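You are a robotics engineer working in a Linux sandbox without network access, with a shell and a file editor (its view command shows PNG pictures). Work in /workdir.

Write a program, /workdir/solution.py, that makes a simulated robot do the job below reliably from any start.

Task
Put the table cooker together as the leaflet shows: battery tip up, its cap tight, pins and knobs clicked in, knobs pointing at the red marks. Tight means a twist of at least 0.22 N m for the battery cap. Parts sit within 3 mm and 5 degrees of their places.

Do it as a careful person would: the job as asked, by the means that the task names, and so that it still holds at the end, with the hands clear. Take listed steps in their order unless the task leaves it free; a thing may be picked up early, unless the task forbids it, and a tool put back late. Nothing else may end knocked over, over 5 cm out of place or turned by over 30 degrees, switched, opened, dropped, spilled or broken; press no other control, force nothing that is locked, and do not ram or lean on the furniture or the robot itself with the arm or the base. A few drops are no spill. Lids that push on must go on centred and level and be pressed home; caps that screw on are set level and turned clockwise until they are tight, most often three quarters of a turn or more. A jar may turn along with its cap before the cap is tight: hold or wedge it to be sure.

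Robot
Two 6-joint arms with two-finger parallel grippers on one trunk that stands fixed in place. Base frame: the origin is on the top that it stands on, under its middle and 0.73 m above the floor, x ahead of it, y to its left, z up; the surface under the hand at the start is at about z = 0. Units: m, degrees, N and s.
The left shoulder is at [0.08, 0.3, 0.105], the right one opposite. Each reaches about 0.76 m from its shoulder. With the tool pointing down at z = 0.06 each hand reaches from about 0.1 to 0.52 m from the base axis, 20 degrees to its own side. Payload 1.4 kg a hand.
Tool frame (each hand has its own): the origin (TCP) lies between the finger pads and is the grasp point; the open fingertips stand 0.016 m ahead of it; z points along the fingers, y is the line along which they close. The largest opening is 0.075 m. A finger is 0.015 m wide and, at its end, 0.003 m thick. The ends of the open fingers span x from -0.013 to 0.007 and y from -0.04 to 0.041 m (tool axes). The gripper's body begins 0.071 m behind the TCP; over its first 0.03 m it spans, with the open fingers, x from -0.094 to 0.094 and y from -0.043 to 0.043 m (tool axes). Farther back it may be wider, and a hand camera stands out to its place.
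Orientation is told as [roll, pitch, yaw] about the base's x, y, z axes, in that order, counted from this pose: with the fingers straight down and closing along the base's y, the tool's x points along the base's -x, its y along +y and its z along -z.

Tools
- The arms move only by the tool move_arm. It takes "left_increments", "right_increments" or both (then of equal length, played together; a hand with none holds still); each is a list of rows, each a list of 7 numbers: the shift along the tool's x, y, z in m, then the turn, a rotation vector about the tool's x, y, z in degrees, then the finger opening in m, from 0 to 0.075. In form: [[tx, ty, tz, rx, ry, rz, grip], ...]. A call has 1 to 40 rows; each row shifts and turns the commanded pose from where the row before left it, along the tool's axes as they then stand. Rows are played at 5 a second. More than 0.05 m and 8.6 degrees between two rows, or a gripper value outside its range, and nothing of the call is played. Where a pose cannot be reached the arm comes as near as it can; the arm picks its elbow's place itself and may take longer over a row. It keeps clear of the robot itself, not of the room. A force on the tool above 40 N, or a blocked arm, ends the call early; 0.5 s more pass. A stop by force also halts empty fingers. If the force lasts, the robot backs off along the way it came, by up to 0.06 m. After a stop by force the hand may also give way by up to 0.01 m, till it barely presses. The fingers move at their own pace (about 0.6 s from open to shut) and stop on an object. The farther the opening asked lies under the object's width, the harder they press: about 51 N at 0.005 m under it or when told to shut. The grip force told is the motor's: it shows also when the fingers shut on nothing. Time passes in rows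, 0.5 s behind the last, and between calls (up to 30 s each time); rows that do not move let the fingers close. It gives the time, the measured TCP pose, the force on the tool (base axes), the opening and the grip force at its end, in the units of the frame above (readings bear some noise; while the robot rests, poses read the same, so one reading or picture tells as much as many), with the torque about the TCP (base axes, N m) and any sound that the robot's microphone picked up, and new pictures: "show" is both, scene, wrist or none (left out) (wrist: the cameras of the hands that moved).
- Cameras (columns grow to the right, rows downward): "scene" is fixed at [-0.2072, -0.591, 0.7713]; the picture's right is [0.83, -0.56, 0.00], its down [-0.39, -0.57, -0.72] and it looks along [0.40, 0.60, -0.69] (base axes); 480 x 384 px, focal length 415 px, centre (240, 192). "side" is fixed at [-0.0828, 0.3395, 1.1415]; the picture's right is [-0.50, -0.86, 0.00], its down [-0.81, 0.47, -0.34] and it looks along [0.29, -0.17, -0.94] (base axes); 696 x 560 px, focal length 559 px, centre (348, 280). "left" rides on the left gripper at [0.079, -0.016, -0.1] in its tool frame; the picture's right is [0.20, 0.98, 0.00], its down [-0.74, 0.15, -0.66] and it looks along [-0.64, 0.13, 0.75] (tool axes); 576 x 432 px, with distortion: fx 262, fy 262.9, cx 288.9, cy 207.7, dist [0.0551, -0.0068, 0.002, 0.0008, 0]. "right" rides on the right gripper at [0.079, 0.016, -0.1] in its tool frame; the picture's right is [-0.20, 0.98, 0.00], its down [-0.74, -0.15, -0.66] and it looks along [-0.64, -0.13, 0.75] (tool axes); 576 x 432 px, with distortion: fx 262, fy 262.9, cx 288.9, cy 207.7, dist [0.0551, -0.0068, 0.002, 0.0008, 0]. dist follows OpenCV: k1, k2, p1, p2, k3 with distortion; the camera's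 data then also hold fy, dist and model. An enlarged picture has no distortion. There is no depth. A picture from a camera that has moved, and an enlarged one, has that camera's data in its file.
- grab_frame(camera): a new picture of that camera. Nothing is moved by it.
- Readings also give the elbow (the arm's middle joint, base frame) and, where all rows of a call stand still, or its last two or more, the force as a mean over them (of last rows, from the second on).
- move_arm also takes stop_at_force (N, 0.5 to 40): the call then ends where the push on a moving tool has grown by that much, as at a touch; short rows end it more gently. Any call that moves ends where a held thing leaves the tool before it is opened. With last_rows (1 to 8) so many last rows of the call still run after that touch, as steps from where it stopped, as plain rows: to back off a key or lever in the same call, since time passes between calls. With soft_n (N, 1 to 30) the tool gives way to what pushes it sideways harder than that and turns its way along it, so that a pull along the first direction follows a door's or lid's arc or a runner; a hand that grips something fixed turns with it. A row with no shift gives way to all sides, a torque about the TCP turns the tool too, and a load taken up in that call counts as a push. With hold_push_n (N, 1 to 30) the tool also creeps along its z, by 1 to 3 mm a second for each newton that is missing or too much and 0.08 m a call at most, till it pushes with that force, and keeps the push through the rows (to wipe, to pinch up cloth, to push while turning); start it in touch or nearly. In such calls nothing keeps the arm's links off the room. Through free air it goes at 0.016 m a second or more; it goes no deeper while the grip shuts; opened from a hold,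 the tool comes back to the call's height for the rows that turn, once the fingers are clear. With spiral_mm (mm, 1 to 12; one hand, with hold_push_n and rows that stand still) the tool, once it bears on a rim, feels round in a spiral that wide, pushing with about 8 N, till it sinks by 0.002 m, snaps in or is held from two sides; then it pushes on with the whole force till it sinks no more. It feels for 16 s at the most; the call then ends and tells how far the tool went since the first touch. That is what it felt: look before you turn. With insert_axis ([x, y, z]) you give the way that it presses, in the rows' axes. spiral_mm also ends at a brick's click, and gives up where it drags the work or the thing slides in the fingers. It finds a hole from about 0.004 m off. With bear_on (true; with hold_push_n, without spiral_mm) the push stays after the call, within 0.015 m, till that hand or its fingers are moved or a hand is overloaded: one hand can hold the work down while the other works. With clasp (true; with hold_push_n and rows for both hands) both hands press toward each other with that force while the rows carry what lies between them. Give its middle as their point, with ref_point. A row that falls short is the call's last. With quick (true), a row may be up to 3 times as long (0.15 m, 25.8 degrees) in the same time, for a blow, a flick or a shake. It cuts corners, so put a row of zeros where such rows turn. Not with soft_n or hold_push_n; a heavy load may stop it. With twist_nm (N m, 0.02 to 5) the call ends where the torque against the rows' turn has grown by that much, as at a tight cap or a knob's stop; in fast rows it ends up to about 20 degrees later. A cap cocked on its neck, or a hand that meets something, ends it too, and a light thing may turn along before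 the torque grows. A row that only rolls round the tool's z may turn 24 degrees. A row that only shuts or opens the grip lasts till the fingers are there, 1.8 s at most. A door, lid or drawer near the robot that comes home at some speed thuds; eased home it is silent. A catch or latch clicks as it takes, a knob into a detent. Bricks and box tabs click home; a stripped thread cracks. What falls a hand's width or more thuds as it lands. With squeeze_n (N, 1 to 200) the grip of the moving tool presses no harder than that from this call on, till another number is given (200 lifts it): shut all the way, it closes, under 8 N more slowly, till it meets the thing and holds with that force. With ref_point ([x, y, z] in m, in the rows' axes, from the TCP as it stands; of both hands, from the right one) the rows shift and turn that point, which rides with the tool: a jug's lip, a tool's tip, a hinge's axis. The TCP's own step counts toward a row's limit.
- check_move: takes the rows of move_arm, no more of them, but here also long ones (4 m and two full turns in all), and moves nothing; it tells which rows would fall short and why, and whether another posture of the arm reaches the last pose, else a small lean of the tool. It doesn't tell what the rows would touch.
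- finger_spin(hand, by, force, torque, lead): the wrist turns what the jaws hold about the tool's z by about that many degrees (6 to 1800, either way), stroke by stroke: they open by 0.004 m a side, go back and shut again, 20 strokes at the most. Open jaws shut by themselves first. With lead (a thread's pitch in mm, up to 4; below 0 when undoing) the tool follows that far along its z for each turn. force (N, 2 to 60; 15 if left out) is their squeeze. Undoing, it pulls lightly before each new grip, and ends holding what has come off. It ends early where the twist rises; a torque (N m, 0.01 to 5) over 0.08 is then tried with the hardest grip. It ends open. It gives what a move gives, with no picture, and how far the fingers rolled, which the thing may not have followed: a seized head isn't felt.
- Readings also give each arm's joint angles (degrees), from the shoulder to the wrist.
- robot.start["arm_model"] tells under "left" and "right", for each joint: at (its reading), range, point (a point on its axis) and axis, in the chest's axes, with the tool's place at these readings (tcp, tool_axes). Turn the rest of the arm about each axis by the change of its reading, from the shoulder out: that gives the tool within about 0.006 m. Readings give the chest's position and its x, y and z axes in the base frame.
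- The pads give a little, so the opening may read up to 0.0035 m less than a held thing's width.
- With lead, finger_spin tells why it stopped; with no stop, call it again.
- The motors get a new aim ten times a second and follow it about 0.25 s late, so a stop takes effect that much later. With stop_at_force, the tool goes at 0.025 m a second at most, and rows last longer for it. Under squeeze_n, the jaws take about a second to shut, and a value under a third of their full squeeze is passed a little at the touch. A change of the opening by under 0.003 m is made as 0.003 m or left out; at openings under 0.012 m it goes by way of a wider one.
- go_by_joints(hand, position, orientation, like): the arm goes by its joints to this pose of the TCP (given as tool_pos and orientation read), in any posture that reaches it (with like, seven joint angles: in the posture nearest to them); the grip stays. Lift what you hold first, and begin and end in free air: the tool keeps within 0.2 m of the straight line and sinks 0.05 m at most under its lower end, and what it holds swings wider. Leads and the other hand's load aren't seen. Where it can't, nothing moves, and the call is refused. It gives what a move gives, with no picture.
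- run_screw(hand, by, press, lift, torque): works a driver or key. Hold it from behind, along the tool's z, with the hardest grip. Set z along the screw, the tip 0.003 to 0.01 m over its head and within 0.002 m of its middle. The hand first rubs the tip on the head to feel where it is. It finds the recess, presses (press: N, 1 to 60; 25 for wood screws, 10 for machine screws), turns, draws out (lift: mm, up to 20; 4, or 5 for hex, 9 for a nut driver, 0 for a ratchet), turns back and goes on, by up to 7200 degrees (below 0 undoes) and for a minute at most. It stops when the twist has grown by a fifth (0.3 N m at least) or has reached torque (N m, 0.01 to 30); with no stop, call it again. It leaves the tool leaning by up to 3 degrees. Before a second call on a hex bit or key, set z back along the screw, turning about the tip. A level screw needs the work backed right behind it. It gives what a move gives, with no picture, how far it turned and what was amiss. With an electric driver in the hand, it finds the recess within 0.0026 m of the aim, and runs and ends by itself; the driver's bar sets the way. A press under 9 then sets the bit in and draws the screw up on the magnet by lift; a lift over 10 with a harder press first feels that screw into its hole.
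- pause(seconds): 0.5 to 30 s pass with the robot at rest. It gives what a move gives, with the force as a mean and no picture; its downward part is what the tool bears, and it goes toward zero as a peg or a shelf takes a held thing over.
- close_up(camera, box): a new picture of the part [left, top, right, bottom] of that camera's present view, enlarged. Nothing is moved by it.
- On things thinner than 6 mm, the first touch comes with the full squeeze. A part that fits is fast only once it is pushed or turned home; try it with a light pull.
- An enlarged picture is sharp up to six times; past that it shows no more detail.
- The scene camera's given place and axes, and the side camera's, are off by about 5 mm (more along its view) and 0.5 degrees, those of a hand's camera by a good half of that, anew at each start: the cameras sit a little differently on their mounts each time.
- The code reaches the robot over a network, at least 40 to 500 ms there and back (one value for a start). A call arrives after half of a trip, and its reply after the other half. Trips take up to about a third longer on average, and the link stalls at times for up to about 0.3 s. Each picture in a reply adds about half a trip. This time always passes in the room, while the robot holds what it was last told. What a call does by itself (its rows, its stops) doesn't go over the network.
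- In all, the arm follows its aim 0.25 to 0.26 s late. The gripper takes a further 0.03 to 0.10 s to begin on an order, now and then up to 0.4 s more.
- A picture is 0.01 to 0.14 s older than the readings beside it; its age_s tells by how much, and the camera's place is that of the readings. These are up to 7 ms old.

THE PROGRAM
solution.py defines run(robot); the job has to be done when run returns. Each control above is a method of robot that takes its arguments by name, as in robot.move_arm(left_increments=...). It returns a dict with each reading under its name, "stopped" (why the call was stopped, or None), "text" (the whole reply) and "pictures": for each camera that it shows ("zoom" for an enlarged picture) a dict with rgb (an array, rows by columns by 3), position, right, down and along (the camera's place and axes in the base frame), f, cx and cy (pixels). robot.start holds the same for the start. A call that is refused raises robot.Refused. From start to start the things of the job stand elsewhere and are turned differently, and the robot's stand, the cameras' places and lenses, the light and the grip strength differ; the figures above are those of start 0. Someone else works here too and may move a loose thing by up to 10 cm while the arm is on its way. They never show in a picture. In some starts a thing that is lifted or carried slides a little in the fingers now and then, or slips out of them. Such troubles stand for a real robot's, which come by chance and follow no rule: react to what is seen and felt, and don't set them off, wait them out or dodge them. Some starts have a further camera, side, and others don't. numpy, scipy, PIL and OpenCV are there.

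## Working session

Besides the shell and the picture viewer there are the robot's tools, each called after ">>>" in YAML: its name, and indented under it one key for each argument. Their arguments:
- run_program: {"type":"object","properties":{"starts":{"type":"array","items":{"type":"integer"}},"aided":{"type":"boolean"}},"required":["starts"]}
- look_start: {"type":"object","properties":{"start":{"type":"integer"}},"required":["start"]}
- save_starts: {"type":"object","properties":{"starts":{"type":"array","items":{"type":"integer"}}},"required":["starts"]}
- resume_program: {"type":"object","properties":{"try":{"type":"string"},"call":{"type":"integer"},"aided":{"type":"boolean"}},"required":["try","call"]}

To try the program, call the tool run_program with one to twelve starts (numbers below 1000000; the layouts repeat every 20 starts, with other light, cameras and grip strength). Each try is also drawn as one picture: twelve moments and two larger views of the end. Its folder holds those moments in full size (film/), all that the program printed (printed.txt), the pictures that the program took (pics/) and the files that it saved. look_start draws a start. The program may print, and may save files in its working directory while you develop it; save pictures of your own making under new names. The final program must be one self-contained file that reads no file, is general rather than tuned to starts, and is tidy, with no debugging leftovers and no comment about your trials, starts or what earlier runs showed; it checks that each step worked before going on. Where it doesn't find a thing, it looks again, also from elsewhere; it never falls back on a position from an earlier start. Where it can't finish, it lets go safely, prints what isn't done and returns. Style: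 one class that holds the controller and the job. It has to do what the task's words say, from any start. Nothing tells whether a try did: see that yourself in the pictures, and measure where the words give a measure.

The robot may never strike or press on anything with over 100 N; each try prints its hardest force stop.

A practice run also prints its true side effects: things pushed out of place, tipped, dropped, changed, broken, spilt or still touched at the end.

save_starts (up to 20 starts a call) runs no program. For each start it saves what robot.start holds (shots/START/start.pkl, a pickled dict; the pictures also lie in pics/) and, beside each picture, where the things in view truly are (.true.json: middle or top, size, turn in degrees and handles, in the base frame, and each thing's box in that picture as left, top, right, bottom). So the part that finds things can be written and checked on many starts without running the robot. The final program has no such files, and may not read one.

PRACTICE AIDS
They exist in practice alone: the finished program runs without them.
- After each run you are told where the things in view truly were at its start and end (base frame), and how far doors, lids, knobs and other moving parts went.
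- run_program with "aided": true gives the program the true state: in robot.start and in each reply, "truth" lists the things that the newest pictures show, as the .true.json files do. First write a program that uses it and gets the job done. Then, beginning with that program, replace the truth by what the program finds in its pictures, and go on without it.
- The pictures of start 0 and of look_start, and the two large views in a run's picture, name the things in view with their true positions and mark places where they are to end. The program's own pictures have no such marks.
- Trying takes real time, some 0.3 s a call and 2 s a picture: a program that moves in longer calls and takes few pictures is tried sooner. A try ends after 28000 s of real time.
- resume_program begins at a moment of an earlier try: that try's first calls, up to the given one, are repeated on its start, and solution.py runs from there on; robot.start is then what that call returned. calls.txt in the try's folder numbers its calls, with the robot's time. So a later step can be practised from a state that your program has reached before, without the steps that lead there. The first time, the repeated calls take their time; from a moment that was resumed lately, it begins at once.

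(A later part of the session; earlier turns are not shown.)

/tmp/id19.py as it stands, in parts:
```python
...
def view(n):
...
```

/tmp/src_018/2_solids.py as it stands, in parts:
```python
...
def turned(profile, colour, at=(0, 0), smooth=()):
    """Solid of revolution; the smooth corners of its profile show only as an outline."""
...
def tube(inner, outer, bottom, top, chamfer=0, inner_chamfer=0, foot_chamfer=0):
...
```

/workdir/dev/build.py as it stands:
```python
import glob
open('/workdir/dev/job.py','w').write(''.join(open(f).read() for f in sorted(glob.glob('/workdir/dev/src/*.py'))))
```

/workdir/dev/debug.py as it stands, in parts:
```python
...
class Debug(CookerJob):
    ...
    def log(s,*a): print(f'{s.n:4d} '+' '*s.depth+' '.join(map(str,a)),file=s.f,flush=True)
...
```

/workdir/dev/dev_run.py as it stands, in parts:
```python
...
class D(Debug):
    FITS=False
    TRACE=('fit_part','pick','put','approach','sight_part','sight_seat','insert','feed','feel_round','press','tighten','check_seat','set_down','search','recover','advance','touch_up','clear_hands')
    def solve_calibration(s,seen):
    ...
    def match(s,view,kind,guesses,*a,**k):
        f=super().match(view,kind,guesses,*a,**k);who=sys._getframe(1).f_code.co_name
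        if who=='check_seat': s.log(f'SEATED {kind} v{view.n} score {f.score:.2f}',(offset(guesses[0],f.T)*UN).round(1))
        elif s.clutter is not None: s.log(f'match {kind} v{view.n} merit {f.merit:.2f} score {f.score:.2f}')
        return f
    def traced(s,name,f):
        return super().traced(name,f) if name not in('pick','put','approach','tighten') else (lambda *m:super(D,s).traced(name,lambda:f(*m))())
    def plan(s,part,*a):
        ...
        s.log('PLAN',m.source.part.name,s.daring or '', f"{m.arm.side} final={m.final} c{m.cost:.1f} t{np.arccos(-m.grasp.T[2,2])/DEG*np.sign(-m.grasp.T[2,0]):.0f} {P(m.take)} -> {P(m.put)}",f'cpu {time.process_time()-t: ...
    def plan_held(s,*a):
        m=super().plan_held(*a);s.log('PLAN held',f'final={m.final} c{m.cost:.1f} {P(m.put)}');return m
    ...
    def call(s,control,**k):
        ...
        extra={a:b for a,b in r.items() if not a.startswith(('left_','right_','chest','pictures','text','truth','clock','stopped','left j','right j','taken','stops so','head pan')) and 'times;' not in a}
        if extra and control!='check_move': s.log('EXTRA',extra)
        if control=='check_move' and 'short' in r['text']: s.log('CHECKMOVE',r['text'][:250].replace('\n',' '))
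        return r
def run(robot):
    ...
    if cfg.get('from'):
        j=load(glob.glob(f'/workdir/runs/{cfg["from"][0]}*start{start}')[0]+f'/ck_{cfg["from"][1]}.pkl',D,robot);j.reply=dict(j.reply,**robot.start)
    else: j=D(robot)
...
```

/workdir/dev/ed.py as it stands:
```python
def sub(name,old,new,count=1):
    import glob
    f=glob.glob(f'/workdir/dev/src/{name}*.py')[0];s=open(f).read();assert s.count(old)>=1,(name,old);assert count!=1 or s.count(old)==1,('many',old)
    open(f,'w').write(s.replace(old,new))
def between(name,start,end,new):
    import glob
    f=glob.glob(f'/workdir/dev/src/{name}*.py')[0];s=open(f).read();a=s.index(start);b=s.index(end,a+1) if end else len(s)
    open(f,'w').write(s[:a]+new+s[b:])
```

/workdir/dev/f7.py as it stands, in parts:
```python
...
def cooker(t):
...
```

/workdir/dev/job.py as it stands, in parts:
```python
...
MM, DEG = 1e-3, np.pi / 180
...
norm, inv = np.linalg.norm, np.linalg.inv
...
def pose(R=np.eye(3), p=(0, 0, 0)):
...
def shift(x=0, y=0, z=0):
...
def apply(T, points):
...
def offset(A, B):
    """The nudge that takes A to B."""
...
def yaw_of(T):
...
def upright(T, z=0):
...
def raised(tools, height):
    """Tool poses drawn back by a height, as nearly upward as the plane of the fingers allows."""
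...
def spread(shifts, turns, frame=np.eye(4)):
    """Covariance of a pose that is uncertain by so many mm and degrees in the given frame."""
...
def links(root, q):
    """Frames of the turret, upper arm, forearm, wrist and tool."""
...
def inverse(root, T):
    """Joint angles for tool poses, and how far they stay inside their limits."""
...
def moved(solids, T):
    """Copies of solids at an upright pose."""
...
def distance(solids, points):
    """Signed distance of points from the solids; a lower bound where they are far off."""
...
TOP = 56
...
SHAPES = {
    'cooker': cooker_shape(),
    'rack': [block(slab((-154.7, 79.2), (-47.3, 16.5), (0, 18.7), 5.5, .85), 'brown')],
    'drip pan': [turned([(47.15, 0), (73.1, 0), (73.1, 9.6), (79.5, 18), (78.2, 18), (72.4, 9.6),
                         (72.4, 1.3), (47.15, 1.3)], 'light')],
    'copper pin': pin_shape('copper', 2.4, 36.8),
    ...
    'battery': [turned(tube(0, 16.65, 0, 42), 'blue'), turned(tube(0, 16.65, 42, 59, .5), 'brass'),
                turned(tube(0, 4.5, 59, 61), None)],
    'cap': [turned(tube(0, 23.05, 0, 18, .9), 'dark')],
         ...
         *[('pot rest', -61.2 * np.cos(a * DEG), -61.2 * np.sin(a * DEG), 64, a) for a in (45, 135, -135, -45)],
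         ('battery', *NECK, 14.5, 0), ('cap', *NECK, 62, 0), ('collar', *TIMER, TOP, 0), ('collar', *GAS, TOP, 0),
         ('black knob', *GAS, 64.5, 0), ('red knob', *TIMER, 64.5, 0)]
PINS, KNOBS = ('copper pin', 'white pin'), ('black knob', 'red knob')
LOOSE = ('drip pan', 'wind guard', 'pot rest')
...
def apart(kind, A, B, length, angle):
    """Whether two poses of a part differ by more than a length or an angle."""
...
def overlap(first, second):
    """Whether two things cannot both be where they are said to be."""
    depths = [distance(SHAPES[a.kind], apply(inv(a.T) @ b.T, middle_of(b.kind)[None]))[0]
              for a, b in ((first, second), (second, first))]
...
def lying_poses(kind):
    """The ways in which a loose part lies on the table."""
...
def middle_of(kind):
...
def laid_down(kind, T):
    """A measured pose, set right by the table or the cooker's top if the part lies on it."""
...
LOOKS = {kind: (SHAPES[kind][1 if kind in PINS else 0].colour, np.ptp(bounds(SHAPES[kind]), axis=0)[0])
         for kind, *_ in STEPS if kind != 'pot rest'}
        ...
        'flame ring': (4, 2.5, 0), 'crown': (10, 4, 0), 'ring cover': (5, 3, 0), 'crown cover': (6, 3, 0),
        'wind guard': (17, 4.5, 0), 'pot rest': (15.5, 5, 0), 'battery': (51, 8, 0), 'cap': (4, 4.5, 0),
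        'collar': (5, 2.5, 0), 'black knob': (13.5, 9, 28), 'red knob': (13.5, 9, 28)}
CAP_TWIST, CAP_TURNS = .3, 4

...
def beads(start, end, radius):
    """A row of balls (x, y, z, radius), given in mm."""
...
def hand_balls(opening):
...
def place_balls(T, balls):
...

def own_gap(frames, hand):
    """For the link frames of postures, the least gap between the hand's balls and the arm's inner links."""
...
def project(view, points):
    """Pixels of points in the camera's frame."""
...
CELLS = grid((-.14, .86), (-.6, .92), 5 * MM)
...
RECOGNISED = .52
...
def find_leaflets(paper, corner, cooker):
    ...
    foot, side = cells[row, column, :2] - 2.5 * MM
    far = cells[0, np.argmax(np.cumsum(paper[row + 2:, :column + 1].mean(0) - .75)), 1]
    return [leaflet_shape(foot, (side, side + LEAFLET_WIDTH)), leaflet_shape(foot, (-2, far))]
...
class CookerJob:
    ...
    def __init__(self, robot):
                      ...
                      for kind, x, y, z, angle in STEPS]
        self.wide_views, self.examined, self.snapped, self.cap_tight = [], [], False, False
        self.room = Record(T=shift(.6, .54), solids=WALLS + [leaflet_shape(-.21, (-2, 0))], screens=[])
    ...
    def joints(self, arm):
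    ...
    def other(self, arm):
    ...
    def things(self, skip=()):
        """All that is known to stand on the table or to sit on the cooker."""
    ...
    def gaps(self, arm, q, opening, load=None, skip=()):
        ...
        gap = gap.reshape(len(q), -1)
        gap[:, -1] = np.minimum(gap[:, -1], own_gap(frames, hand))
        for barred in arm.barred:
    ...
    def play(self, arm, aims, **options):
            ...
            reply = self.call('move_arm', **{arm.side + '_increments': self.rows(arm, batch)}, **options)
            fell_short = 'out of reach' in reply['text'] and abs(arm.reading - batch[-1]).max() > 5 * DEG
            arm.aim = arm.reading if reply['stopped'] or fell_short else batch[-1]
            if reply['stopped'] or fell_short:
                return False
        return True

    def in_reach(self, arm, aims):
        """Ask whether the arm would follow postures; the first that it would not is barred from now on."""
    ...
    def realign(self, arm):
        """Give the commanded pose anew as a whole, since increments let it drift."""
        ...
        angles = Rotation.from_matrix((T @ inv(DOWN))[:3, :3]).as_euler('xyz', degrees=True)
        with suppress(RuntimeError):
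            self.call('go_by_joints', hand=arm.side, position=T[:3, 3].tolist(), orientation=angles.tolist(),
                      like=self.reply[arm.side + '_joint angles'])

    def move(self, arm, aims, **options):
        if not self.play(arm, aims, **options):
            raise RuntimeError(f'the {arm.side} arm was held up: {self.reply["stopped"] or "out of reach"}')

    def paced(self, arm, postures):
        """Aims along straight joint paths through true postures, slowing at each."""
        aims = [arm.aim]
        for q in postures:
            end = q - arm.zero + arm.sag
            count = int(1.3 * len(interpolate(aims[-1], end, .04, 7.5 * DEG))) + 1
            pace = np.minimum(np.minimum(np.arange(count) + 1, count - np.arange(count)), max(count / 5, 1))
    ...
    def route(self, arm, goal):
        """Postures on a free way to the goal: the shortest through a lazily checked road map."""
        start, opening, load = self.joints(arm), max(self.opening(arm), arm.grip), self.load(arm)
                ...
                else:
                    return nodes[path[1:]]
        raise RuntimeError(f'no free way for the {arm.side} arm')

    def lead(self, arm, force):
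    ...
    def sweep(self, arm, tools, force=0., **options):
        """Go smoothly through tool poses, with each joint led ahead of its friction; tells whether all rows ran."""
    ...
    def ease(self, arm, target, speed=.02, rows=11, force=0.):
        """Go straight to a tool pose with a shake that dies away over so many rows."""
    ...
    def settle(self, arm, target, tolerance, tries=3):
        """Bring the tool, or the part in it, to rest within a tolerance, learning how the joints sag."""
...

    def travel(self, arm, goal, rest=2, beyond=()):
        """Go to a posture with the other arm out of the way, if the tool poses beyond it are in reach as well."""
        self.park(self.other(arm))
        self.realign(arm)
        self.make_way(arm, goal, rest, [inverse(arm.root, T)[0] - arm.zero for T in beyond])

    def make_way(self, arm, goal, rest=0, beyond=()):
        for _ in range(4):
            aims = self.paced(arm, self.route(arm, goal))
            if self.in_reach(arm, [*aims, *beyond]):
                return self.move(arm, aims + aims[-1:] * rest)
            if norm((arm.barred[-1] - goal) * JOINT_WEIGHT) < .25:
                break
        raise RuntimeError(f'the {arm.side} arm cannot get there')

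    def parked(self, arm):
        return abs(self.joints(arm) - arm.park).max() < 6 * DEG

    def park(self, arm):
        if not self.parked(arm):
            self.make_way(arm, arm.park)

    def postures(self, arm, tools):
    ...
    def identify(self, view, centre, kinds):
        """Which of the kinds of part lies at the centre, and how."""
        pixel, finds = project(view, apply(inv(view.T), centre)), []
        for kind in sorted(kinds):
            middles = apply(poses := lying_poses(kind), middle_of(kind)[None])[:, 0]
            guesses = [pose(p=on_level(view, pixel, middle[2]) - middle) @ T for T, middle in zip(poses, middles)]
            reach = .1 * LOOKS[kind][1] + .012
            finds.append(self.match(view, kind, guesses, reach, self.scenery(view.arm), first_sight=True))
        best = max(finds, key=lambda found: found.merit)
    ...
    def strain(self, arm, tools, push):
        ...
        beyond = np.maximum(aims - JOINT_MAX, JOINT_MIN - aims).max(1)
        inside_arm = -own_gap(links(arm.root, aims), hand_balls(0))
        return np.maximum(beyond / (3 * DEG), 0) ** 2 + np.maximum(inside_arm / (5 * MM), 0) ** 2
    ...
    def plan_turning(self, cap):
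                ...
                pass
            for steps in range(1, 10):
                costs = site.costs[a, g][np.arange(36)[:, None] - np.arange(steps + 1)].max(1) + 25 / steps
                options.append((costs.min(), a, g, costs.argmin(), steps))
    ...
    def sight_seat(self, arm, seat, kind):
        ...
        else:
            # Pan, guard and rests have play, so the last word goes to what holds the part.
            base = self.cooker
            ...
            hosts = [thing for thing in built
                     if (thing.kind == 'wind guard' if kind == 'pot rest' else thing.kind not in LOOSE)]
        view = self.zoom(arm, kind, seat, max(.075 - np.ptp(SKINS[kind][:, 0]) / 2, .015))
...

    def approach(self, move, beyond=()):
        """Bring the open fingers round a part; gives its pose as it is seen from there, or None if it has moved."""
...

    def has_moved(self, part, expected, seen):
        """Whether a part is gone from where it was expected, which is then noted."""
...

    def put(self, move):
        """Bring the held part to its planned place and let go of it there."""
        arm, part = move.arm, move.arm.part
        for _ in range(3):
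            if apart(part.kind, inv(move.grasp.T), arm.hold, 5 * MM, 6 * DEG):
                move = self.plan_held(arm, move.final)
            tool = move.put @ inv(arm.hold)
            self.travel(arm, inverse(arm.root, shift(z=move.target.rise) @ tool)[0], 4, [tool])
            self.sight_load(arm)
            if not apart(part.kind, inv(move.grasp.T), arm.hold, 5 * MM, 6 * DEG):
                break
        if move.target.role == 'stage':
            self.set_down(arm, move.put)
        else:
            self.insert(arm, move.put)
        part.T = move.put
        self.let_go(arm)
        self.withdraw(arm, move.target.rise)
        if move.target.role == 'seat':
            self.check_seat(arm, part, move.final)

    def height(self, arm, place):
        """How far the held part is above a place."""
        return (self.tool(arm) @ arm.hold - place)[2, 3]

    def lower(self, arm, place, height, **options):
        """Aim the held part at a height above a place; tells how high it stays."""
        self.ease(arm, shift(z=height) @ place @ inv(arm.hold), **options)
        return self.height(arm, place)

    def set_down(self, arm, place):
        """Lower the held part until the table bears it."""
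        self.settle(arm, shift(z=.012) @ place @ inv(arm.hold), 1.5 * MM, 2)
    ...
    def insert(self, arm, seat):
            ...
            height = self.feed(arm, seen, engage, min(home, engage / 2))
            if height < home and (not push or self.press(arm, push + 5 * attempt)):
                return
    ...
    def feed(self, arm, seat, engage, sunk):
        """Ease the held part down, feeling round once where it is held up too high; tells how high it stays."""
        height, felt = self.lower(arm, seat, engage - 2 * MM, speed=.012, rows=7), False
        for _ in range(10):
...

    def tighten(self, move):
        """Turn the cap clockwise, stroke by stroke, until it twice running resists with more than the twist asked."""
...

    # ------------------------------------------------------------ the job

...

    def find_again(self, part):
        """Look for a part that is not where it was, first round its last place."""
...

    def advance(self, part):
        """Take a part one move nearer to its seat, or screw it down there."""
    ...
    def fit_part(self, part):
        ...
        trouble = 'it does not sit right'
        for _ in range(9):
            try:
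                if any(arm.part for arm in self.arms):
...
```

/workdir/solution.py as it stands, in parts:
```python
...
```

```bash
cd /workdir/dev; printf "import sys;sys.path.insert(0,'/workdir/dev')\nfrom dev_run import run\n" > ../solution.py
cp -r src /tmp/src_before_ctx6
python - <<'EOF'
from ed import *
sub('3',"turned(tube(0, 4.5, 59, 61), None)","turned(tube(0, 4.5, 59, 62), None)")
sub('3',"('battery', *NECK, 14.5, 0), ('cap', *NECK, 62, 0)","('battery', *NECK, 13.5, 0), ('cap', *NECK, 64, 0)")
sub('3',"'cap': (4, 4.5, 0)","'cap': (2, 3.5, 0)")
sub('3',"CAP_TWIST, CAP_TURNS = .3, 4","CAP_TWIST, CAP_TURNS, CAP_PITCH = .3, 4, 2 * MM")
sub('3','''    """Whether two things cannot both be where they are said to be."""
''','''    """Whether two things cannot both be where they are said to be; a pin may lie in a part of another colour."""
    kinds = {first.kind, second.kind}
    if kinds & set(PINS) and kinds <= set(LOOKS) and LOOKS[first.kind][0] != LOOKS[second.kind][0]:
        return False
''')
between('3','def own_gap',None,'''# What the robot keeps apart by itself: turret, upper arm and forearm on one side, the hand on the other.
INNER_BALLS = [np.array([(14, 33, -108, 46), (14, -33, -108, 46), (23, 0, 0, 42), (3, 0, -32, 42)]) * MM,
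               beads((16, 0, 13), (220, 0, 13), 52), LINK_BALLS[2][:-2] - [0, 0, 0, 4 * MM]]
OUTER_BALLS = np.array([(x, sign * y, z, r) for sign in (1, -1) for x, y, z, r in (
    (82, 17, -114, 18), (-2, 52, -60, 13), (-77, 52, -65, 14), (-40, 10, -63, 54), (3, 47, -24, 4),
    (-12, 39, -149, 24), (-44, 0, -160, 36))]) * MM


def own_gap(frames):
    """For the link frames of postures, the least gap between the hand and the arm's inner links."""
    outer = place_balls(frames[-1], OUTER_BALLS)
    inner = np.concatenate([place_balls(T, balls) for T, balls in zip(frames, INNER_BALLS)], 1)
    gaps = norm(outer[:, :, None, :3] - inner[:, None, :, :3], axis=3) - outer[..., 3:] - inner[:, None, :, 3]
    return gaps.min((1, 2))

''')
sub('6',"own_gap(frames, hand))","own_gap(frames))")
sub('9a',"own_gap(links(arm.root, aims), hand_balls(0))","own_gap(links(arm.root, aims))")
sub('6',"paper[row + 2:, :column + 1]","paper[min(row + 2, len(paper) - 1):, :column + 1]")
sub('6','''            fell_short = 'out of reach' in reply['text'] and abs(arm.reading - batch[-1]).max() > 5 * DEG
            arm.aim = arm.reading if reply['stopped'] or fell_short else batch[-1]
            if reply['stopped'] or fell_short:
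                return False
''','''            fell_short = 'out of reach' in reply['text']
            arm.aim = arm.reading if reply['stopped'] or fell_short else batch[-1]
            if fell_short:
                self.realign(arm)
            if reply['stopped'] or fell_short and abs(arm.reading - batch[-1]).max() > 5 * DEG:
                return False
''')
sub('6','''                    return nodes[path[1:]]
        raise RuntimeError(f'no free way for the {arm.side} arm')
''','''                    return nodes[path[1:]]
        return None
''')
sub('6','''"""Postures on a free way to the goal: the shortest through a lazily checked road map."""''','''"""Postures on a free way to the goal, the shortest through a lazily checked road map; None if there is none."""''')
between('6','    def travel(self','    def parked(self','''    def travel(self, arm, goal, rest=2, beyond=()):
        """Go to a posture with the other arm out of the way; tells whether it and the poses beyond are in reach."""
        self.park(self.other(arm))
        self.realign(arm)
        return self.make_way(arm, goal, rest, [inverse(arm.root, T)[0] - arm.zero for T in beyond])

    def make_way(self, arm, goal, rest=0, beyond=()):
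        for _ in range(4):
            postures = self.route(arm, goal)
            if postures is None:
                break
            aims = self.paced(arm, postures)
            if self.in_reach(arm, [*aims, *beyond]):
                self.move(arm, aims + aims[-1:] * rest)
                return True
            if norm((arm.barred[-1] - goal) * JOINT_WEIGHT) < .25:
                break
        return False

''')
sub('6','''        if not self.parked(arm):
            self.make_way(arm, arm.park)
''','''        if not (self.parked(arm) or self.make_way(arm, arm.park)):
            raise RuntimeError(f'the {arm.side} arm cannot draw back')
''')
sub('7','''        with suppress(RuntimeError):
            self.travel(arm, q, 5)
            return True
        return False
''','''        with suppress(RuntimeError):
            return self.travel(arm, q, 5)
        return False

    def look_at(self, point):
        """Bring a camera to where it shows a point at a slant; gives its arm, or None."""
        for arm in sorted(self.arms, key=self.parked):
            q, eyes = self.viewpoints(arm, point[None], .17, .27, 38, 40)
            steepness = (eyes[:, 2, 3] - point[2]) / norm(eyes[:, :3, 3] - point, axis=1)
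            for k in np.argsort(norm((q - self.joints(arm)) * JOINT_WEIGHT, axis=1) + 3 * steepness)[:5]:
                if self.visible(arm, q[k], point[None] + .03 * Z)[0] and self.visit(arm, q[k]):
                    return arm
        return None
''')
sub('8',"finds.append(self.match(view, kind, guesses, reach, self.scenery(view.arm), first_sight=True))","finds.append(self.match(view, kind, guesses, reach, scenery, first_sight=True))")
sub('8',"""        pixel, finds = project(view, apply(inv(view.T), centre)), []
""","""        pixel, finds = project(view, apply(inv(view.T), centre)), []
        scenery = self.scenery(view.arm, [part for part in self.parts if part.kind in LOOKS and not part.done])
""")
sub('9a','''            for steps in range(1, 10):
                costs = site.costs[a, g][np.arange(36)[:, None] - np.arange(steps + 1)].max(1) + 25 / steps''','''            for steps in range(1, 16):
                costs = site.costs[a, g][np.arange(36)[:, None] - np.arange(steps + 1)].max(1) + 40 / steps''')
EOF
cat /tmp/id19.py; grep -n "def in_sight" -A22 src/2_solids.py
```

```text
import sys,os;sys.path.insert(0,'/workdir/dev');os.chdir('/tmp')
from debug import *
import json
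from show import sheet
R='/workdir/runs/018_start59';j=load(R+'/ck_survey.pkl');Debug.FITS=False;arm=j.left;j.reply['left_opening']=OPEN
def view(n):
    p=json.load(open(f'{R}/pics/{n}.json'));p['rgb']=cv2.imread(f'{R}/pics/{n}.png')[:,:,::-1].copy()
    arm.reading=inverse(arm.told_root,told_pose(p)@inv(arm.told_mount))[0];v=make_view(p,j.tool(arm)@arm.mount,arm.wood);v.arm=arm;v.reading=arm.reading;return v
I=[]
for w,z in(('236_left','237_zoom'),('243_left','244_zoom')):
    v=view(w);lab=np.where(j.open_table(v),colours(v),0);bl=[b for b in blobs(v,np.isin(lab,[4,5])) if norm(b.centre[:2]-[.18,.443])<.03];print([short(b) for b in bl])
    v=view(z);orig=j.match
    def m(*a,**k):
        f=orig(*a,**k);print(f.kind,f.score,f.merit,P(f.T),likeness(v,SHAPES[f.kind],f.T,j.scenery(arm)),likeness(v,SHAPES[f.kind],f.T))
        im=draw(v,SHAPES[f.kind],f.T,j.scenery(arm));draw(v,SHAPES['flame ring'],j.parts[4].T,(),im,(255,0,255));I.append(im);I.append(PAL[colours(v)]);return f
    j.match=m;j.identify(v,bl[0].centre if bl else np.array([.18,.443,.008]),{'copper pin'});j.match=orig
sheet(I,'/tmp/a.png',4,(432,324))
165:def in_sight(scenery, points, eye):
166-    """Which points no (solids, pose) of the scenery hides from the eye."""
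167-    free = np.ones(len(points), bool)
168-    for solids, T in scenery:
169-        P = apply(inv(T), points[free])
170-        rays = apply(inv(T), eye) - P
171-        free[free] = cast(solids, P, rays, .25 * MM / norm(rays, axis=1))[1] < 0
172-    return free
173-
174-
175-def outline(solids, eye, step):
176-    """Points, tangents and edge numbers along the edges that face the eye."""
177-    pieces = []
178-
179-    def add_line(a, b):
180-        count = int(norm(b - a) / step + .5)
181-        t = (np.arange(count)[:, None] + .5) / max(count, 1)
182-        pieces.append((a + t * (b - a), np.tile((b - a) / norm(b - a), (count, 1))))
183-
184-    for s in solids:
185-        if s.profile is None:
186-            front, back = [((eye - s.edges[:, 0]) * s.edges[:, j]).sum(1) > 0 for j in (2, 3)]
187-            for a, b, _, _ in s.edges[(front ^ back) | (front & s.sharp)]:
```

```bash
cd /workdir/dev; grep -h "STOPPED" ../runs/019*/log.txt | sed 's/^ *[0-9]* *//; s/[0-9.-]\+/N/g' | sort | uniq -c | sort -rn | cut -c1-330 | head; grep -h "STROKE" ../runs/019_start61/log.txt | cut -c1-110
```

```text
     23 STOPPED stopped in row N (left hand): the torque grew by the amount asked; the commanded pose is now the measured one
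      2 STOPPED stopped in row N (left hand): the held thing left the tool; the commanded pose is now the measured one
 304    STROKE True turned 89.3 T [0.33, 0.07, 0.12] F [-4.8, 3.0, -0.5] q [-37.08  11.04 100.53  64.86  10.43
 312    STROKE False turned 47.0 T [0.1, -0.11, -0.05] F [-0.2, -0.5, 0.2] q [-36.09  10.86 100.55  59.94   4.
 320    STROKE False turned 61.1 T [0.08, -0.23, -0.08] F [-1.5, 0.3, -0.2] q [-36.58  11.57 100.11  61.33   6
 327    STROKE False turned 57.3 T [0.11, -0.31, -0.11] F [-0.3, 0.0, 0.1] q [-36.31  11.03 100.32  60.88   6.
 334    STROKE False turned 55.3 T [0.15, -0.25, -0.12] F [-0.7, 0.5, -0.3] q [-36.17  11.25 100.65  60.47   6
 342    STROKE False turned 57.0 T [0.09, -0.16, -0.09] F [-0.2, -0.2, 0.1] q [-36.15  11.16 100.69  60.56   6
 349    STROKE False turned 69.1 T [-0.03, -0.04, -0.08] F [0.0, 0.2, 0.4] q [-36.65  11.41 100.36  62.06   8.
 356    STROKE False turned 66.8 T [0.01, 0.03, -0.06] F [0.8, 0.8, -0.8] q [-36.65  11.44 100.5   61.56   7.4
 363    STROKE True turned 88.9 T [0.31, 0.23, 0.1] F [-0.7, 0.6, 0.7] q [-36.77  11.18 100.67  64.43  10.96  
 371    STROKE True turned 89.1 T [0.28, 0.17, 0.12] F [-2.4, 0.9, 0.3] q [-37.11  11.21 101.03  63.96  10.46 
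 379    STROKE False turned 53.3 T [-0.04, 0.31, 0.01] F [0.3, 0.5, -0.2] q [-36.02  11.14 101.25  59.35   6.3
 387    STROKE False turned 3.2 T [0.29, 0.08, -0.24] F [1.3, 0.3, 0.7] q [-34.15  11.28 101.35  58.74  -1.9  
```

```bash
cd /workdir/dev; python - <<'EOF'
from ed import *
between('9b','    def approach(self','    def has_moved(self','''    def hover(self, move, tools):
        """Bring the open fingers over the first of some tool poses, all of which must be in reach."""
        arm, arm.grip = move.arm, move.grasp.opening
        if not self.travel(arm, inverse(arm.root, raised(tools[0], move.source.rise))[0], 4, tools):
            raise RuntimeError(f'the {arm.side} arm cannot get to the {move.source.part.name}')

    def approach(self, move):
        """Bring the open fingers round a part; gives its pose as it is seen from there, or None if things have moved."""
        arm, part, rise = move.arm, move.source.part, move.source.rise
        tool = inv(part.T) @ move.take @ move.grasp.T
        self.hover(move, [part.T @ tool])
        seen = self.sight_part(arm, part, part.T, .022)
        if self.has_moved(part, part.T, seen) or self.hemmed_in(move, laid_down(part.kind, seen), tool):
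            return None
        self.settle(arm, raised(seen @ tool, .65 * rise), 2 * MM, 2)
        if norm(self.settle(arm, raised(seen @ tool, 2 * MM), 2.5 * MM, 2)[:3]) > 5 * MM:
            raise RuntimeError(f'the fingers do not get round the {part.name}')
        earlier, seen = seen, self.sight_part(arm, part, seen, .008)
        if self.has_moved(part, earlier, seen):
            self.withdraw(arm, rise)
            return None
        self.settle(arm, seen @ tool, .8 * MM, 3)
        return seen

    def hemmed_in(self, move, seen, tool):
        """Measure the loose parts beside the fingers' way from the same place; tells whether they block it."""
        def gap(other):
            return (distance(SHAPES[other.kind], apply(inv(other.T), balls[:, :3])) - balls[:, 3]).min()

        arm, part = move.arm, move.source.part
        balls = np.vstack(place_balls(raised(seen @ tool, np.linspace(0, move.source.rise, 9)), hand_balls(arm.grip)))
        near = [other for other in self.things([part]) if other.kind in LOOKS and not other.done and gap(other) < .012]
        for other in near:
            found = self.sight_part(arm, other, other.T, .018)
            other.T = other.T if found is None else laid_down(other.kind, found)
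        blocked = any(gap(other) < -self.daring - MM for other in near)
        part.T = seen if blocked else part.T
        return blocked

''')
between('9b','    def put(self','    def height(self','''    def put(self, move):
        """Bring the held part to its planned place and let go of it there."""
        arm, part = move.arm, move.arm.part
        move = self.carry(move)
        if move.target.role == 'stage':
            self.set_down(arm, move.put)
        else:
            self.insert(arm, move.put)
        part.T, part.done = move.put, part.kind in PINS + KNOBS and move.final
        self.let_go(arm)
        self.withdraw(arm, move.target.rise)
        if move.target.role == 'seat' and not part.done:
            part.done = self.check_seat(arm, part) and move.final

    def carry(self, move):
        """Bring the held part over its place, planning anew if it has slid or the way is barred; gives the move."""
        def has_slid():
            return apart(arm.part.kind, inv(move.grasp.T), arm.hold, 5 * MM, 6 * DEG)

        arm, arrived = move.arm, True
        for _ in range(5):
            if has_slid() or not arrived:
                move = self.plan_held(arm, move.final)
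            tool = move.put @ inv(arm.hold)
            arrived = self.travel(arm, inverse(arm.root, shift(z=move.target.rise) @ tool)[0], 4, [tool])
            if arrived:
                self.sight_load(arm)
                if not has_slid():
                    return move
        raise RuntimeError(f'the {arm.part.name} cannot be brought to its place')

''')
sub('9b',"if height < home and (not push or self.press(arm, push + 5 * attempt)):","if height < home and (not push or self.press(arm, push + 5 * attempt)) or push and self.snapped:")
sub('9b',"height, felt = self.lower(arm, seat, engage - 2 * MM, speed=.012, rows=7), False","height, felt = self.lower(arm, seat, engage - 2 * MM, speed=.012, rows=7), arm.part.kind == 'cap'")
between('9b','    def tighten(self','    # ------------------------------------------------------------ the job','''    def sight_seated(self, arm, part):
        """Where a part that was put in is, as seen against its seat; None if it is not there."""
        seat = self.sight_seat(arm, part.T, part.kind)
        view, drift = self.zoom(arm, part.kind, seat, .012), seat @ inv(part.T)
        scenery = [(S, drift @ T) for S, T in self.scenery(arm, [part])[:-1]] + self.scenery(arm)[-1:]
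        doubt = spread((.4, .4, 2) if part.kind == 'pot rest' else 2, 3)
        found = self.match(view, part.kind, [seat], .008, scenery, doubt)
        # One picture tells distance poorly, so a small error along the line of sight does not count.
        expected, seen = [apply(T, middle_of(part.kind)) - view.T[:3, 3] for T in (seat, found.T)]
        back = expected / norm(expected) * np.clip(norm(expected) - norm(seen), -.008, .004)
        return inv(drift) @ pose(p=back) @ found.T if found.score > RECOGNISED else None

    def check_seat(self, arm, part):
        """Whether a part that was put in sits right, if need be by a look from elsewhere; if not, note where it is."""
        slack, found = 1.6 if part.kind in ('battery', 'cap') else 1, None
        for again in (False, True):
            with suppress(RuntimeError):
                found = self.sight_seated(again and self.look_at(apply(part.T, middle_of(part.kind))) or arm, part)
            if found is not None and not apart(part.kind, part.T, found, slack * 2.7 * MM, slack * 4 * DEG):
                part.T = upright(found, part.T[2, 3]) if part.kind in LOOSE else part.T
                return True
        part.last, part.T = part.T, found
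        return False

    # ------------------------------------------------------------ screwing the cap down

    def tighten(self, move):
        """Screw the cap down; one that jams early or never takes is left loose, to be set on anew."""
        arm, cap, rise = move.arm, move.source.part, move.source.rise
        self.hover(move, cap.T @ move.arc[[0, -1]])
        move.neck = self.sight_seat(arm, cap.T, cap.kind)
        self.settle(arm, raised(move.neck @ move.arc[0], .65 * rise), 2 * MM, 2)
        self.ease(arm, move.neck @ move.arc[0], speed=.04, rows=3)
        resisted = self.screw(move, move.arc, CAP_TWIST, CAP_TURNS)
        self.cap_tight = cap.done = resisted and self.cap_turns > .75
        if resisted and not self.cap_tight:
            self.screw(move, move.arc[::-1], 2 * CAP_TWIST, -.25)
        self.cap_turns = 0
        self.withdraw(arm, rise)

    def screw(self, move, arc, twist, goal):
        """Turn the cap about its neck, stroke by stroke, up to a count of turns; tells whether it held out before."""
        arm, cap, resisted = move.arm, move.source.part, 0
        while resisted < 2 and self.cap_turns / goal < 1:
            self.regrip(move, arc)
            start = self.tool(arm)
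            if not self.sweep(arm, move.neck @ arc, 2, twist_nm=twist) and 'torque' not in str(self.reply['stopped']):
                raise RuntimeError('the hand was held up in turning the cap')
            turned = -yaw_of(self.tool(arm) @ inv(start))
            resisted = resisted + 1 if self.reply['stopped'] and abs(turned) < 12 * DEG else 0
            self.cap_turns += turned / (2 * np.pi)
            cap.T = pose(cap.T[:3, :3], (self.cooker.T @ cap.seat)[:3, 3] - Z * CAP_PITCH * np.clip(self.cap_turns, 0, 2))
            self.relax(arm)
            self.set_grip(arm, move.grasp.opening)
        return resisted == 2

    def regrip(self, move, arc):
        """Take the open fingers back to the start of a stroke and shut them on the cap, centred on its neck."""
        arm, cap = move.arm, move.source.part
        place = norm(offset(self.tool(arm), move.neck @ arc)[:, 3:], axis=1).argmin()
        if place > 3:
            self.sweep(arm, move.neck @ arc[place::-3])
        for _ in range(3):
            self.settle(arm, move.neck @ arc[0], MM, 2)
            earlier, move.neck = move.neck, self.sight_seat(arm, cap.T, cap.kind)
            if norm((move.neck - earlier)[:2, 3]) < MM:
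                break
        self.close_on(arm, move.grasp)

''')
sub('9b',"if (thing.kind == 'wind guard' if kind == 'pot rest' else thing.kind not in LOOSE)]","if (thing.kind == 'wind guard' if kind == 'pot rest' else thing.kind not in LOOSE + ('cap',))]")
sub('9b',"# Pan, guard and rests have play,","# Pan, guard, rests and cap have play,")
between('9b','    def find_again(self','    def advance(self','''    def search_cooker(self, part):
        """Look for a part that was lost over the cooker, where it was and on the cooker's top."""
        spot = np.r_[part.last[:2, 3], TOP * MM]
        if distance(SHAPES['cooker'], apply(inv(self.cooker.T), spot[None]))[0] < .02 and (arm := self.look_at(spot)):
            guesses = [part.last, *(shift(*spot) @ lying_poses(part.kind))]
            view = self.zoom(arm, part.kind, guesses[1], .05)
            found = self.match(view, part.kind, guesses, .045, self.scenery(arm), first_sight=True)
            part.T = laid_down(part.kind, found.T) if found.merit > .6 else None

    def find_again(self, part):
        """Look for a part that is not where it was, first round its last place."""
        nearness = 0
        if part.last is not None:
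            self.search_cooker(part)
            nearness = np.exp(-norm((CELLS - part.last[:3, 3])[..., :2], axis=2) / .06)
        self.search(nearness + np.full(CELLS.shape[:2], 1e-3), [part])
        if part.T is None:
            raise RuntimeError(f'the {part.name} is nowhere to be seen')

''')
sub('9b',"for _ in range(9):\n            try:","for _ in range(16):\n            try:")
sub('6',"self.wide_views, self.examined, self.snapped, self.cap_tight = [], [], False, False","self.wide_views, self.examined, self.snapped, self.cap_turns, self.cap_tight = [], [], False, 0, False")
s=open('dev_run.py').read()
s=s.replace("if who=='check_seat':","if who=='sight_seated':").replace("'touch_up','clear_hands')","'touch_up','clear_hands','search_cooker','look_at','screw')")
s=s.replace("    def plan_held(s,*a):","""    def let_go(s,arm):
        s.placed=arm.part;super().let_go(arm)
    def put(s,move):
        super().put(move);p=s.placed
        if p.done and p.kind in KNOBS+PINS:
            with suppress(RuntimeError): s.sight_seated(move.arm,p)
    def hemmed_in(s,*a):
        n=s.n;r=super().hemmed_in(*a)
        if s.n>n: s.log('PLAN hemmed',s.n-n,r)
        return r
    def plan_held(s,*a):""")
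s=s.replace("        if extra and control!='check_move': s.log('EXTRA',extra)","        if extra and control!='check_move': s.log('EXTRA',extra)\n        if control=='move_arm' and 'out of reach' in r['text']: s.log('OORTEXT',r['text'][:600].replace('\\n',' '))")
s=s.replace("not in('pick','put','approach','tighten')","not in('pick','put','approach','tighten','screw')")
s=s.replace("j.reply=dict(j.reply,**robot.start)","j.reply=dict(j.reply,**robot.start);j.__dict__.setdefault('cap_turns',0)")
open('dev_run.py','w').write(s)
EOF
python build.py; python -m pyflakes job.py 2>/dev/null | head; python -c "import job"; awk 'length>120' job.py | cut -c1-60; python pl.py 019 'range(19)' 5.5
```

```text
    'ring cover': [turned([(18.5, 5), (28, 5), (29.5, 6.5), 
        self.cooker, self.rack = [Record(name=kind, kind=kin
        return Record(side=side, home=reading, reading=readi
        """Bring the open fingers round a part; gives its po
            cap.T = pose(cap.T[:3, :3], (self.cooker.T @ cap
61 
62 
63 
64 
66 5: l c5.8 t38 | 6: l c14.1 t50 | 13: l c5.9 t44
69 1: l>top c6.5 t110 l c4.8 t-45 (19s) | 2: r c5.8 t-45
```

```bash
cd /workdir/dev; echo '{"limit": 4300, "go_on": 1}' > cfg.json
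```

```text
(no output)
```

>>> run_program:
  starts: [79,81,80,85,88,76]

```text
start 79: the program ran to its end; ended at 2531 s after 1080 calls; force stops 0; side effects: ck rest2 is still touched; picture: runs/021_start79/film.png
truly, at the start (base frame, m): table cooker middle [0.28, 0.162, 0.044], turned -90.0 degrees; drip pan middle [0.253, -0.081, 0.009], turned -92.0 degrees; burner head middle [0.296, 0.464, 0.01], turned 45.0 degrees; inner flame crown middle [0.124, -0.149, 0.011], turned -46.0 degrees; brass flame ring middle [0.186, 0.435, 0.006], turned 131.0 degrees; flame ring cover middle [0.192, 0.533, 0.006], turned -75.0 degrees; crown cover middle [0.561, -0.294, 0.007], turned -30.0 degrees; wind guard middle [0.592, -0.116, 0.011], turned 82.0 degrees; pot rest middle [0.468, 0.356, 0.032], turned -95.0 degrees; pot rest middle [0.43, 0.36, 0.032], turned -95.0 degrees; pot rest middle [0.392, 0.363, 0.032], turned -95.0 degrees; pot rest middle [0.354, 0.367, 0.032], turned -95.0 degrees; battery middle [0.374, -0.138, 0.031], turned 21.0 degrees; knob collar middle [0.477, -0.309, 0.004], turned 133.0 degrees; knob collar middle [0.345, -0.328, 0.004], turned 150.0 degrees; spark plug middle [0.438, 0.489, 0.006], turned 26.0 degrees
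truly, at the end (base frame, m): table cooker middle [0.28, 0.162, 0.044], turned -90.0 degrees; drip pan middle [0.268, 0.203, 0.065], turned -113.0 degrees; burner head middle [0.268, 0.204, 0.071], turned 44.0 degrees; inner flame crown middle [0.268, 0.204, 0.088], turned -46.0 degrees; brass flame ring middle [0.268, 0.205, 0.083], turned 132.0 degrees; flame ring cover middle [0.268, 0.205, 0.09], turned 56.0 degrees; crown cover middle [0.268, 0.204, 0.1], turned 77.0 degrees; wind guard middle [0.268, 0.202, 0.069], turned 89.0 degrees; pot rest middle [0.231, 0.167, 0.092], turned 46.0 degrees; pot rest middle [0.303, 0.165, 0.092], turned 136.0 degrees; pot rest middle [0.392, 0.361, 0.048], turned -95.0 degrees; pot rest middle [0.353, 0.367, 0.032], turned -95.0 degrees; battery middle [0.374, -0.138, 0.031], turned 21.0 degrees; knob collar middle [0.477, -0.309, 0.004], turned 133.0 degrees; knob collar middle [0.345, -0.328, 0.004], turned 150.0 degrees; spark plug middle [0.243, 0.178, 0.08], turned -148.0 degrees
"/workdir/dev/dev_run.py", line 53, in call
    if time.time()-s.t0>s.limit: raise Quit('real time limit')
                                 ^^^^^^^^^^^^^^^^^^^^^^^^^^^^^
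dev_run.Quit: real time limit

not done: [11, 12, 13, 14, 15, 16, 17, 18] real 4303

start 81: the program ran to its end; ended at 3127 s after 1094 calls; force stops 0; side effects: ck rest1 is still touched; picture: runs/021_start81/film.png
truly, at the start (base frame, m): table cooker middle [0.266, 0.21, 0.044], turned -92.0 degrees; drip pan middle [0.164, -0.033, 0.009], turned -86.0 degrees; burner head middle [0.241, 0.495, 0.01], turned -163.0 degrees; inner flame crown middle [0.389, -0.142, 0.011], turned 165.0 degrees; brass flame ring middle [0.185, 0.61, 0.006], turned -105.0 degrees; flame ring cover middle [0.342, 0.564, 0.006], turned -47.0 degrees; crown cover middle [0.446, -0.279, 0.007], turned -109.0 degrees; wind guard middle [0.38, -0.034, 0.011], turned -93.0 degrees; pot rest middle [0.333, 0.405, 0.032], turned -90.0 degrees; pot rest middle [0.295, 0.405, 0.032], turned -90.0 degrees; pot rest middle [0.257, 0.405, 0.032], turned -90.0 degrees; pot rest middle [0.219, 0.406, 0.032], turned -90.0 degrees; battery middle [0.493, -0.212, 0.031], turned 4.0 degrees; knob collar middle [-0.014, -0.162, 0.004], turned 131.0 degrees; knob collar middle [0.275, -0.276, 0.004], turned -8.0 degrees; spark plug middle [0.022, 0.543, 0.006], turned -145.0 degrees
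truly, at the end (base frame, m): table cooker middle [0.266, 0.21, 0.044], turned -92.0 degrees; drip pan middle [0.256, 0.254, 0.065], turned -110.0 degrees; burner head middle [0.257, 0.253, 0.071], turned -157.0 degrees; inner flame crown middle [0.256, 0.253, 0.088], turned -175.0 degrees; brass flame ring middle [0.256, 0.254, 0.083], turned 23.0 degrees; flame ring cover middle [0.256, 0.254, 0.09], turned -40.0 degrees; crown cover middle [0.256, 0.253, 0.1], turned 129.0 degrees; wind guard middle [0.255, 0.254, 0.069], turned -91.0 degrees; pot rest middle [0.219, 0.219, 0.092], turned 44.0 degrees; pot rest middle [0.341, 0.382, 0.051], turned -90.0 degrees; pot rest middle [0.26, 0.403, 0.032], turned -91.0 degrees; pot rest middle [0.222, 0.404, 0.032], turned -91.0 degrees; battery middle [0.493, -0.212, 0.031], turned 4.0 degrees; knob collar middle [-0.014, -0.162, 0.004], turned 131.0 degrees; knob collar middle [0.275, -0.276, 0.004], turned -8.0 degrees; spark plug middle [0.23, 0.228, 0.08], turned -141.0 degrees
"/workdir/dev/dev_run.py", line 53, in call
    if time.time()-s.t0>s.limit: raise Quit('real time limit')
                                 ^^^^^^^^^^^^^^^^^^^^^^^^^^^^^
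dev_run.Quit: real time limit

not done: [10, 11, 12, 13, 14, 15, 16, 17, 18] real 4308

start 80: the program ran to its end; ended at 3770 s after 1675 calls; force stops 0; side effects: none; picture: runs/021_start80/film.png
truly, at the start (base frame, m): table cooker middle [0.268, 0.17, 0.044], turned -87.0 degrees; drip pan middle [0.201, -0.1, 0.009], turned -94.0 degrees; burner head middle [-0.035, 0.418, 0.01], turned 75.0 degrees; inner flame crown middle [0.168, -0.331, 0.011], turned -174.0 degrees; brass flame ring middle [0.281, 0.522, 0.006], turned 103.0 degrees; flame ring cover middle [0.459, 0.523, 0.006], turned 173.0 degrees; crown cover middle [-0.067, -0.226, 0.007], turned 153.0 degrees; wind guard middle [0.411, -0.06, 0.011], turned -89.0 degrees; pot rest middle [0.378, 0.418, 0.032], turned -82.0 degrees; pot rest middle [0.341, 0.413, 0.032], turned -82.0 degrees; pot rest middle [0.303, 0.407, 0.032], turned -82.0 degrees; pot rest middle [0.265, 0.402, 0.032], turned -82.0 degrees; battery middle [0.405, -0.284, 0.031], turned -100.0 degrees; knob collar middle [0.261, -0.238, 0.004], turned -21.0 degrees; knob collar middle [0.461, -0.214, 0.004], turned -124.0 degrees; spark plug middle [0.102, 0.552, 0.006], turned -106.0 degrees
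truly, at the end (base frame, m): table cooker middle [0.268, 0.17, 0.044], turned -87.0 degrees; drip pan middle [0.254, 0.213, 0.065], turned -124.0 degrees; burner head middle [0.254, 0.212, 0.071], turned 85.0 degrees; inner flame crown middle [0.168, -0.331, 0.011], turned -174.0 degrees; brass flame ring middle [0.254, 0.211, 0.083], turned 117.0 degrees; flame ring cover middle [0.254, 0.211, 0.09], turned -171.0 degrees; crown cover middle [0.247, 0.214, 0.095], turned 30.0 degrees; wind guard middle [0.411, -0.06, 0.011], turned -89.0 degrees; pot rest middle [0.378, 0.418, 0.032], turned -82.0 degrees; pot rest middle [0.341, 0.413, 0.032], turned -82.0 degrees; pot rest middle [0.303, 0.407, 0.032], turned -82.0 degrees; pot rest middle [0.265, 0.402, 0.032], turned -82.0 degrees; battery middle [0.405, -0.284, 0.031], turned -100.0 degrees; knob collar middle [0.261, -0.238, 0.004], turned -21.0 degrees; knob collar middle [0.461, -0.214, 0.004], turned -124.0 degrees; spark plug middle [0.23, 0.184, 0.08], turned -145.0 degrees
the crown could not be fitted: the hands cannot get at the crown
"/workdir/dev/dev_run.py", line 53, in call
    if time.time()-s.t0>s.limit: raise Quit('real time limit')
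                                 ^^^^^^^^^^^^^^^^^^^^^^^^^^^^^
dev_run.Quit: real time limit

not done: [5, 7, 8, 9, 10, 11, 12, 13, 14, 15, 16, 17, 18] real 4303

start 85: the program ran to its end; ended at 3876 s after 1849 calls; force stops 0; side effects: none; picture: runs/021_start85/film.png
truly, at the start (base frame, m): table cooker middle [0.376, 0.13, 0.044], turned -93.0 degrees; drip pan middle [0.281, -0.106, 0.009], turned -89.0 degrees; burner head middle [0.165, 0.408, 0.01], turned 95.0 degrees; inner flame crown middle [0.039, -0.112, 0.011], turned 16.0 degrees; brass flame ring middle [0.33, 0.454, 0.006], turned 125.0 degrees; flame ring cover middle [0.453, 0.432, 0.006], turned -112.0 degrees; crown cover middle [0.627, -0.256, 0.007], turned -34.0 degrees; wind guard middle [0.464, -0.141, 0.011], turned 4.0 degrees; pot rest middle [0.453, 0.329, 0.032], turned -90.0 degrees; pot rest middle [0.415, 0.329, 0.032], turned -90.0 degrees; pot rest middle [0.377, 0.329, 0.032], turned -90.0 degrees; pot rest middle [0.339, 0.329, 0.032], turned -90.0 degrees; battery middle [0.568, -0.265, 0.031], turned -9.0 degrees; knob collar middle [0.151, -0.294, 0.004], turned -68.0 degrees; knob collar middle [0.197, 0.027, 0.004], turned 0.0 degrees; spark plug middle [0.452, 0.426, 0.008], turned -59.0 degrees
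truly, at the end (base frame, m): table cooker middle [0.376, 0.13, 0.044], turned -93.0 degrees; drip pan middle [0.367, 0.173, 0.065], turned -94.0 degrees; burner head middle [0.367, 0.173, 0.071], turned -8.0 degrees; inner flame crown middle [0.367, 0.172, 0.088], turned -124.0 degrees; brass flame ring middle [0.366, 0.172, 0.083], turned 113.0 degrees; flame ring cover middle [0.366, 0.173, 0.09], turned 126.0 degrees; crown cover middle [0.366, 0.172, 0.1], turned 14.0 degrees; wind guard middle [0.368, 0.175, 0.069], turned -93.0 degrees; pot rest middle [0.453, 0.329, 0.032], turned -90.0 degrees; pot rest middle [0.415, 0.329, 0.032], turned -90.0 degrees; pot rest middle [0.377, 0.329, 0.032], turned -90.0 degrees; pot rest middle [0.339, 0.329, 0.032], turned -90.0 degrees; battery middle [0.568, -0.265, 0.031], turned -9.0 degrees; knob collar middle [0.151, -0.294, 0.004], turned -68.0 degrees; knob collar middle [0.12, 0.067, 0.004], turned 2.0 degrees; spark plug middle [0.34, 0.147, 0.08], turned 168.0 degrees
"/workdir/dev/dev_run.py", line 53, in call
    if time.time()-s.t0>s.limit: raise Quit('real time limit')
                                 ^^^^^^^^^^^^^^^^^^^^^^^^^^^^^
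dev_run.Quit: real time limit

not done: [9, 10, 11, 12, 13, 14, 15, 16, 17, 18] real 4300

start 88: the program ran to its end; ended at 2922 s after 1103 calls; force stops 0; side effects: ck cap is still touched; picture: runs/021_start88/film.png
truly, at the start (base frame, m): table cooker middle [0.348, 0.117, 0.044], turned -87.0 degrees; drip pan middle [0.196, -0.142, 0.009], turned -90.0 degrees; burner head middle [0.206, 0.374, 0.01], turned 74.0 degrees; inner flame crown middle [0.482, -0.293, 0.011], turned -118.0 degrees; brass flame ring middle [0.326, 0.468, 0.006], turned -73.0 degrees; flame ring cover middle [0.461, 0.459, 0.006], turned -118.0 degrees; crown cover middle [0.539, -0.254, 0.007], turned -125.0 degrees; wind guard middle [0.554, -0.131, 0.011], turned 11.0 degrees; pot rest middle [0.48, 0.326, 0.032], turned -96.0 degrees; pot rest middle [0.443, 0.33, 0.032], turned -96.0 degrees; pot rest middle [0.405, 0.334, 0.032], turned -96.0 degrees; pot rest middle [0.367, 0.339, 0.032], turned -96.0 degrees; battery middle [0.461, -0.365, 0.031], turned 112.0 degrees; knob collar middle [0.231, -0.322, 0.004], turned -26.0 degrees; knob collar middle [0.369, -0.392, 0.004], turned -153.0 degrees; spark plug middle [0.374, 0.503, 0.006], turned -72.0 degrees
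truly, at the end (base frame, m): table cooker middle [0.348, 0.117, 0.044], turned -87.0 degrees; drip pan middle [0.334, 0.157, 0.065], turned -36.0 degrees; inner flame crown middle [0.334, 0.158, 0.088], turned -67.0 degrees; brass flame ring middle [0.334, 0.158, 0.083], turned -151.0 degrees; flame ring cover middle [0.334, 0.159, 0.09], turned -116.0 degrees; crown cover middle [0.334, 0.157, 0.1], turned -61.0 degrees; wind guard middle [0.333, 0.157, 0.069], turned 3.0 degrees; pot rest middle [0.299, 0.119, 0.092], turned 47.0 degrees; pot rest middle [0.295, 0.191, 0.092], turned -43.0 degrees; pot rest middle [0.37, 0.122, 0.092], turned 137.0 degrees; pot rest middle [0.367, 0.194, 0.092], turned -134.0 degrees; battery middle [0.407, 0.024, 0.045], turned 155.0 degrees; knob collar middle [0.231, -0.322, 0.004], turned -26.0 degrees; knob collar middle [0.369, -0.392, 0.004], turned -153.0 degrees; spark plug middle [0.31, 0.131, 0.08], turned -149.0 degrees; flame sensor middle [0.308, 0.183, 0.081], turned -147.0 degrees
"/workdir/dev/dev_run.py", line 53, in call
    if time.time()-s.t0>s.limit: raise Quit('real time limit')
                                 ^^^^^^^^^^^^^^^^^^^^^^^^^^^^^
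dev_run.Quit: real time limit

not done: [14, 15, 16, 17, 18] real 4305

start 76: the program ran to its end; ended at 2513 s after 1017 calls; force stops 0; side effects: none; picture: runs/021_start76/film.png
truly, at the start (base frame, m): table cooker middle [0.372, 0.34, 0.044], turned -89.0 degrees; drip pan middle [0.277, 0.102, 0.009], turned -89.0 degrees; burner head middle [0.078, 0.534, 0.01], turned 108.0 degrees; inner flame crown middle [0.655, 0.03, 0.011], turned 76.0 degrees; brass flame ring middle [0.355, 0.698, 0.006], turned -171.0 degrees; flame ring cover middle [0.47, 0.651, 0.006], turned -168.0 degrees; crown cover middle [0.568, -0.145, 0.007], turned -11.0 degrees; wind guard middle [0.491, 0.076, 0.011], turned -103.0 degrees; pot rest middle [0.445, 0.549, 0.032], turned -85.0 degrees; pot rest middle [0.407, 0.546, 0.032], turned -85.0 degrees; pot rest middle [0.369, 0.543, 0.032], turned -85.0 degrees; pot rest middle [0.331, 0.54, 0.032], turned -85.0 degrees; battery middle [0.378, -0.114, 0.031], turned 168.0 degrees; knob collar middle [0.116, -0.012, 0.004], turned -51.0 degrees; knob collar middle [0.028, -0.118, 0.004], turned 86.0 degrees; spark plug middle [0.197, 0.496, 0.006], turned -33.0 degrees
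truly, at the end (base frame, m): table cooker middle [0.372, 0.34, 0.044], turned -89.0 degrees; drip pan middle [0.36, 0.382, 0.065], turned -59.0 degrees; burner head middle [0.36, 0.381, 0.071], turned 116.0 degrees; inner flame crown middle [0.36, 0.381, 0.088], turned 98.0 degrees; brass flame ring middle [0.36, 0.381, 0.083], turned 150.0 degrees; flame ring cover middle [0.359, 0.381, 0.09], turned 172.0 degrees; crown cover middle [0.36, 0.381, 0.1], turned 26.0 degrees; wind guard middle [0.358, 0.382, 0.069], turned 180.0 degrees; pot rest middle [0.394, 0.418, 0.092], turned -134.0 degrees; pot rest middle [0.322, 0.347, 0.092], turned 46.0 degrees; pot rest middle [0.394, 0.346, 0.092], turned 136.0 degrees; pot rest middle [0.322, 0.419, 0.092], turned -45.0 degrees; battery middle [0.427, 0.246, 0.044], turned -112.0 degrees; knob collar middle [0.3, 0.243, 0.06], turned -50.0 degrees; knob collar middle [0.358, 0.244, 0.06], turned -44.0 degrees; spark plug middle [0.335, 0.355, 0.08], turned 129.0 degrees
not done: [] real 3882
```

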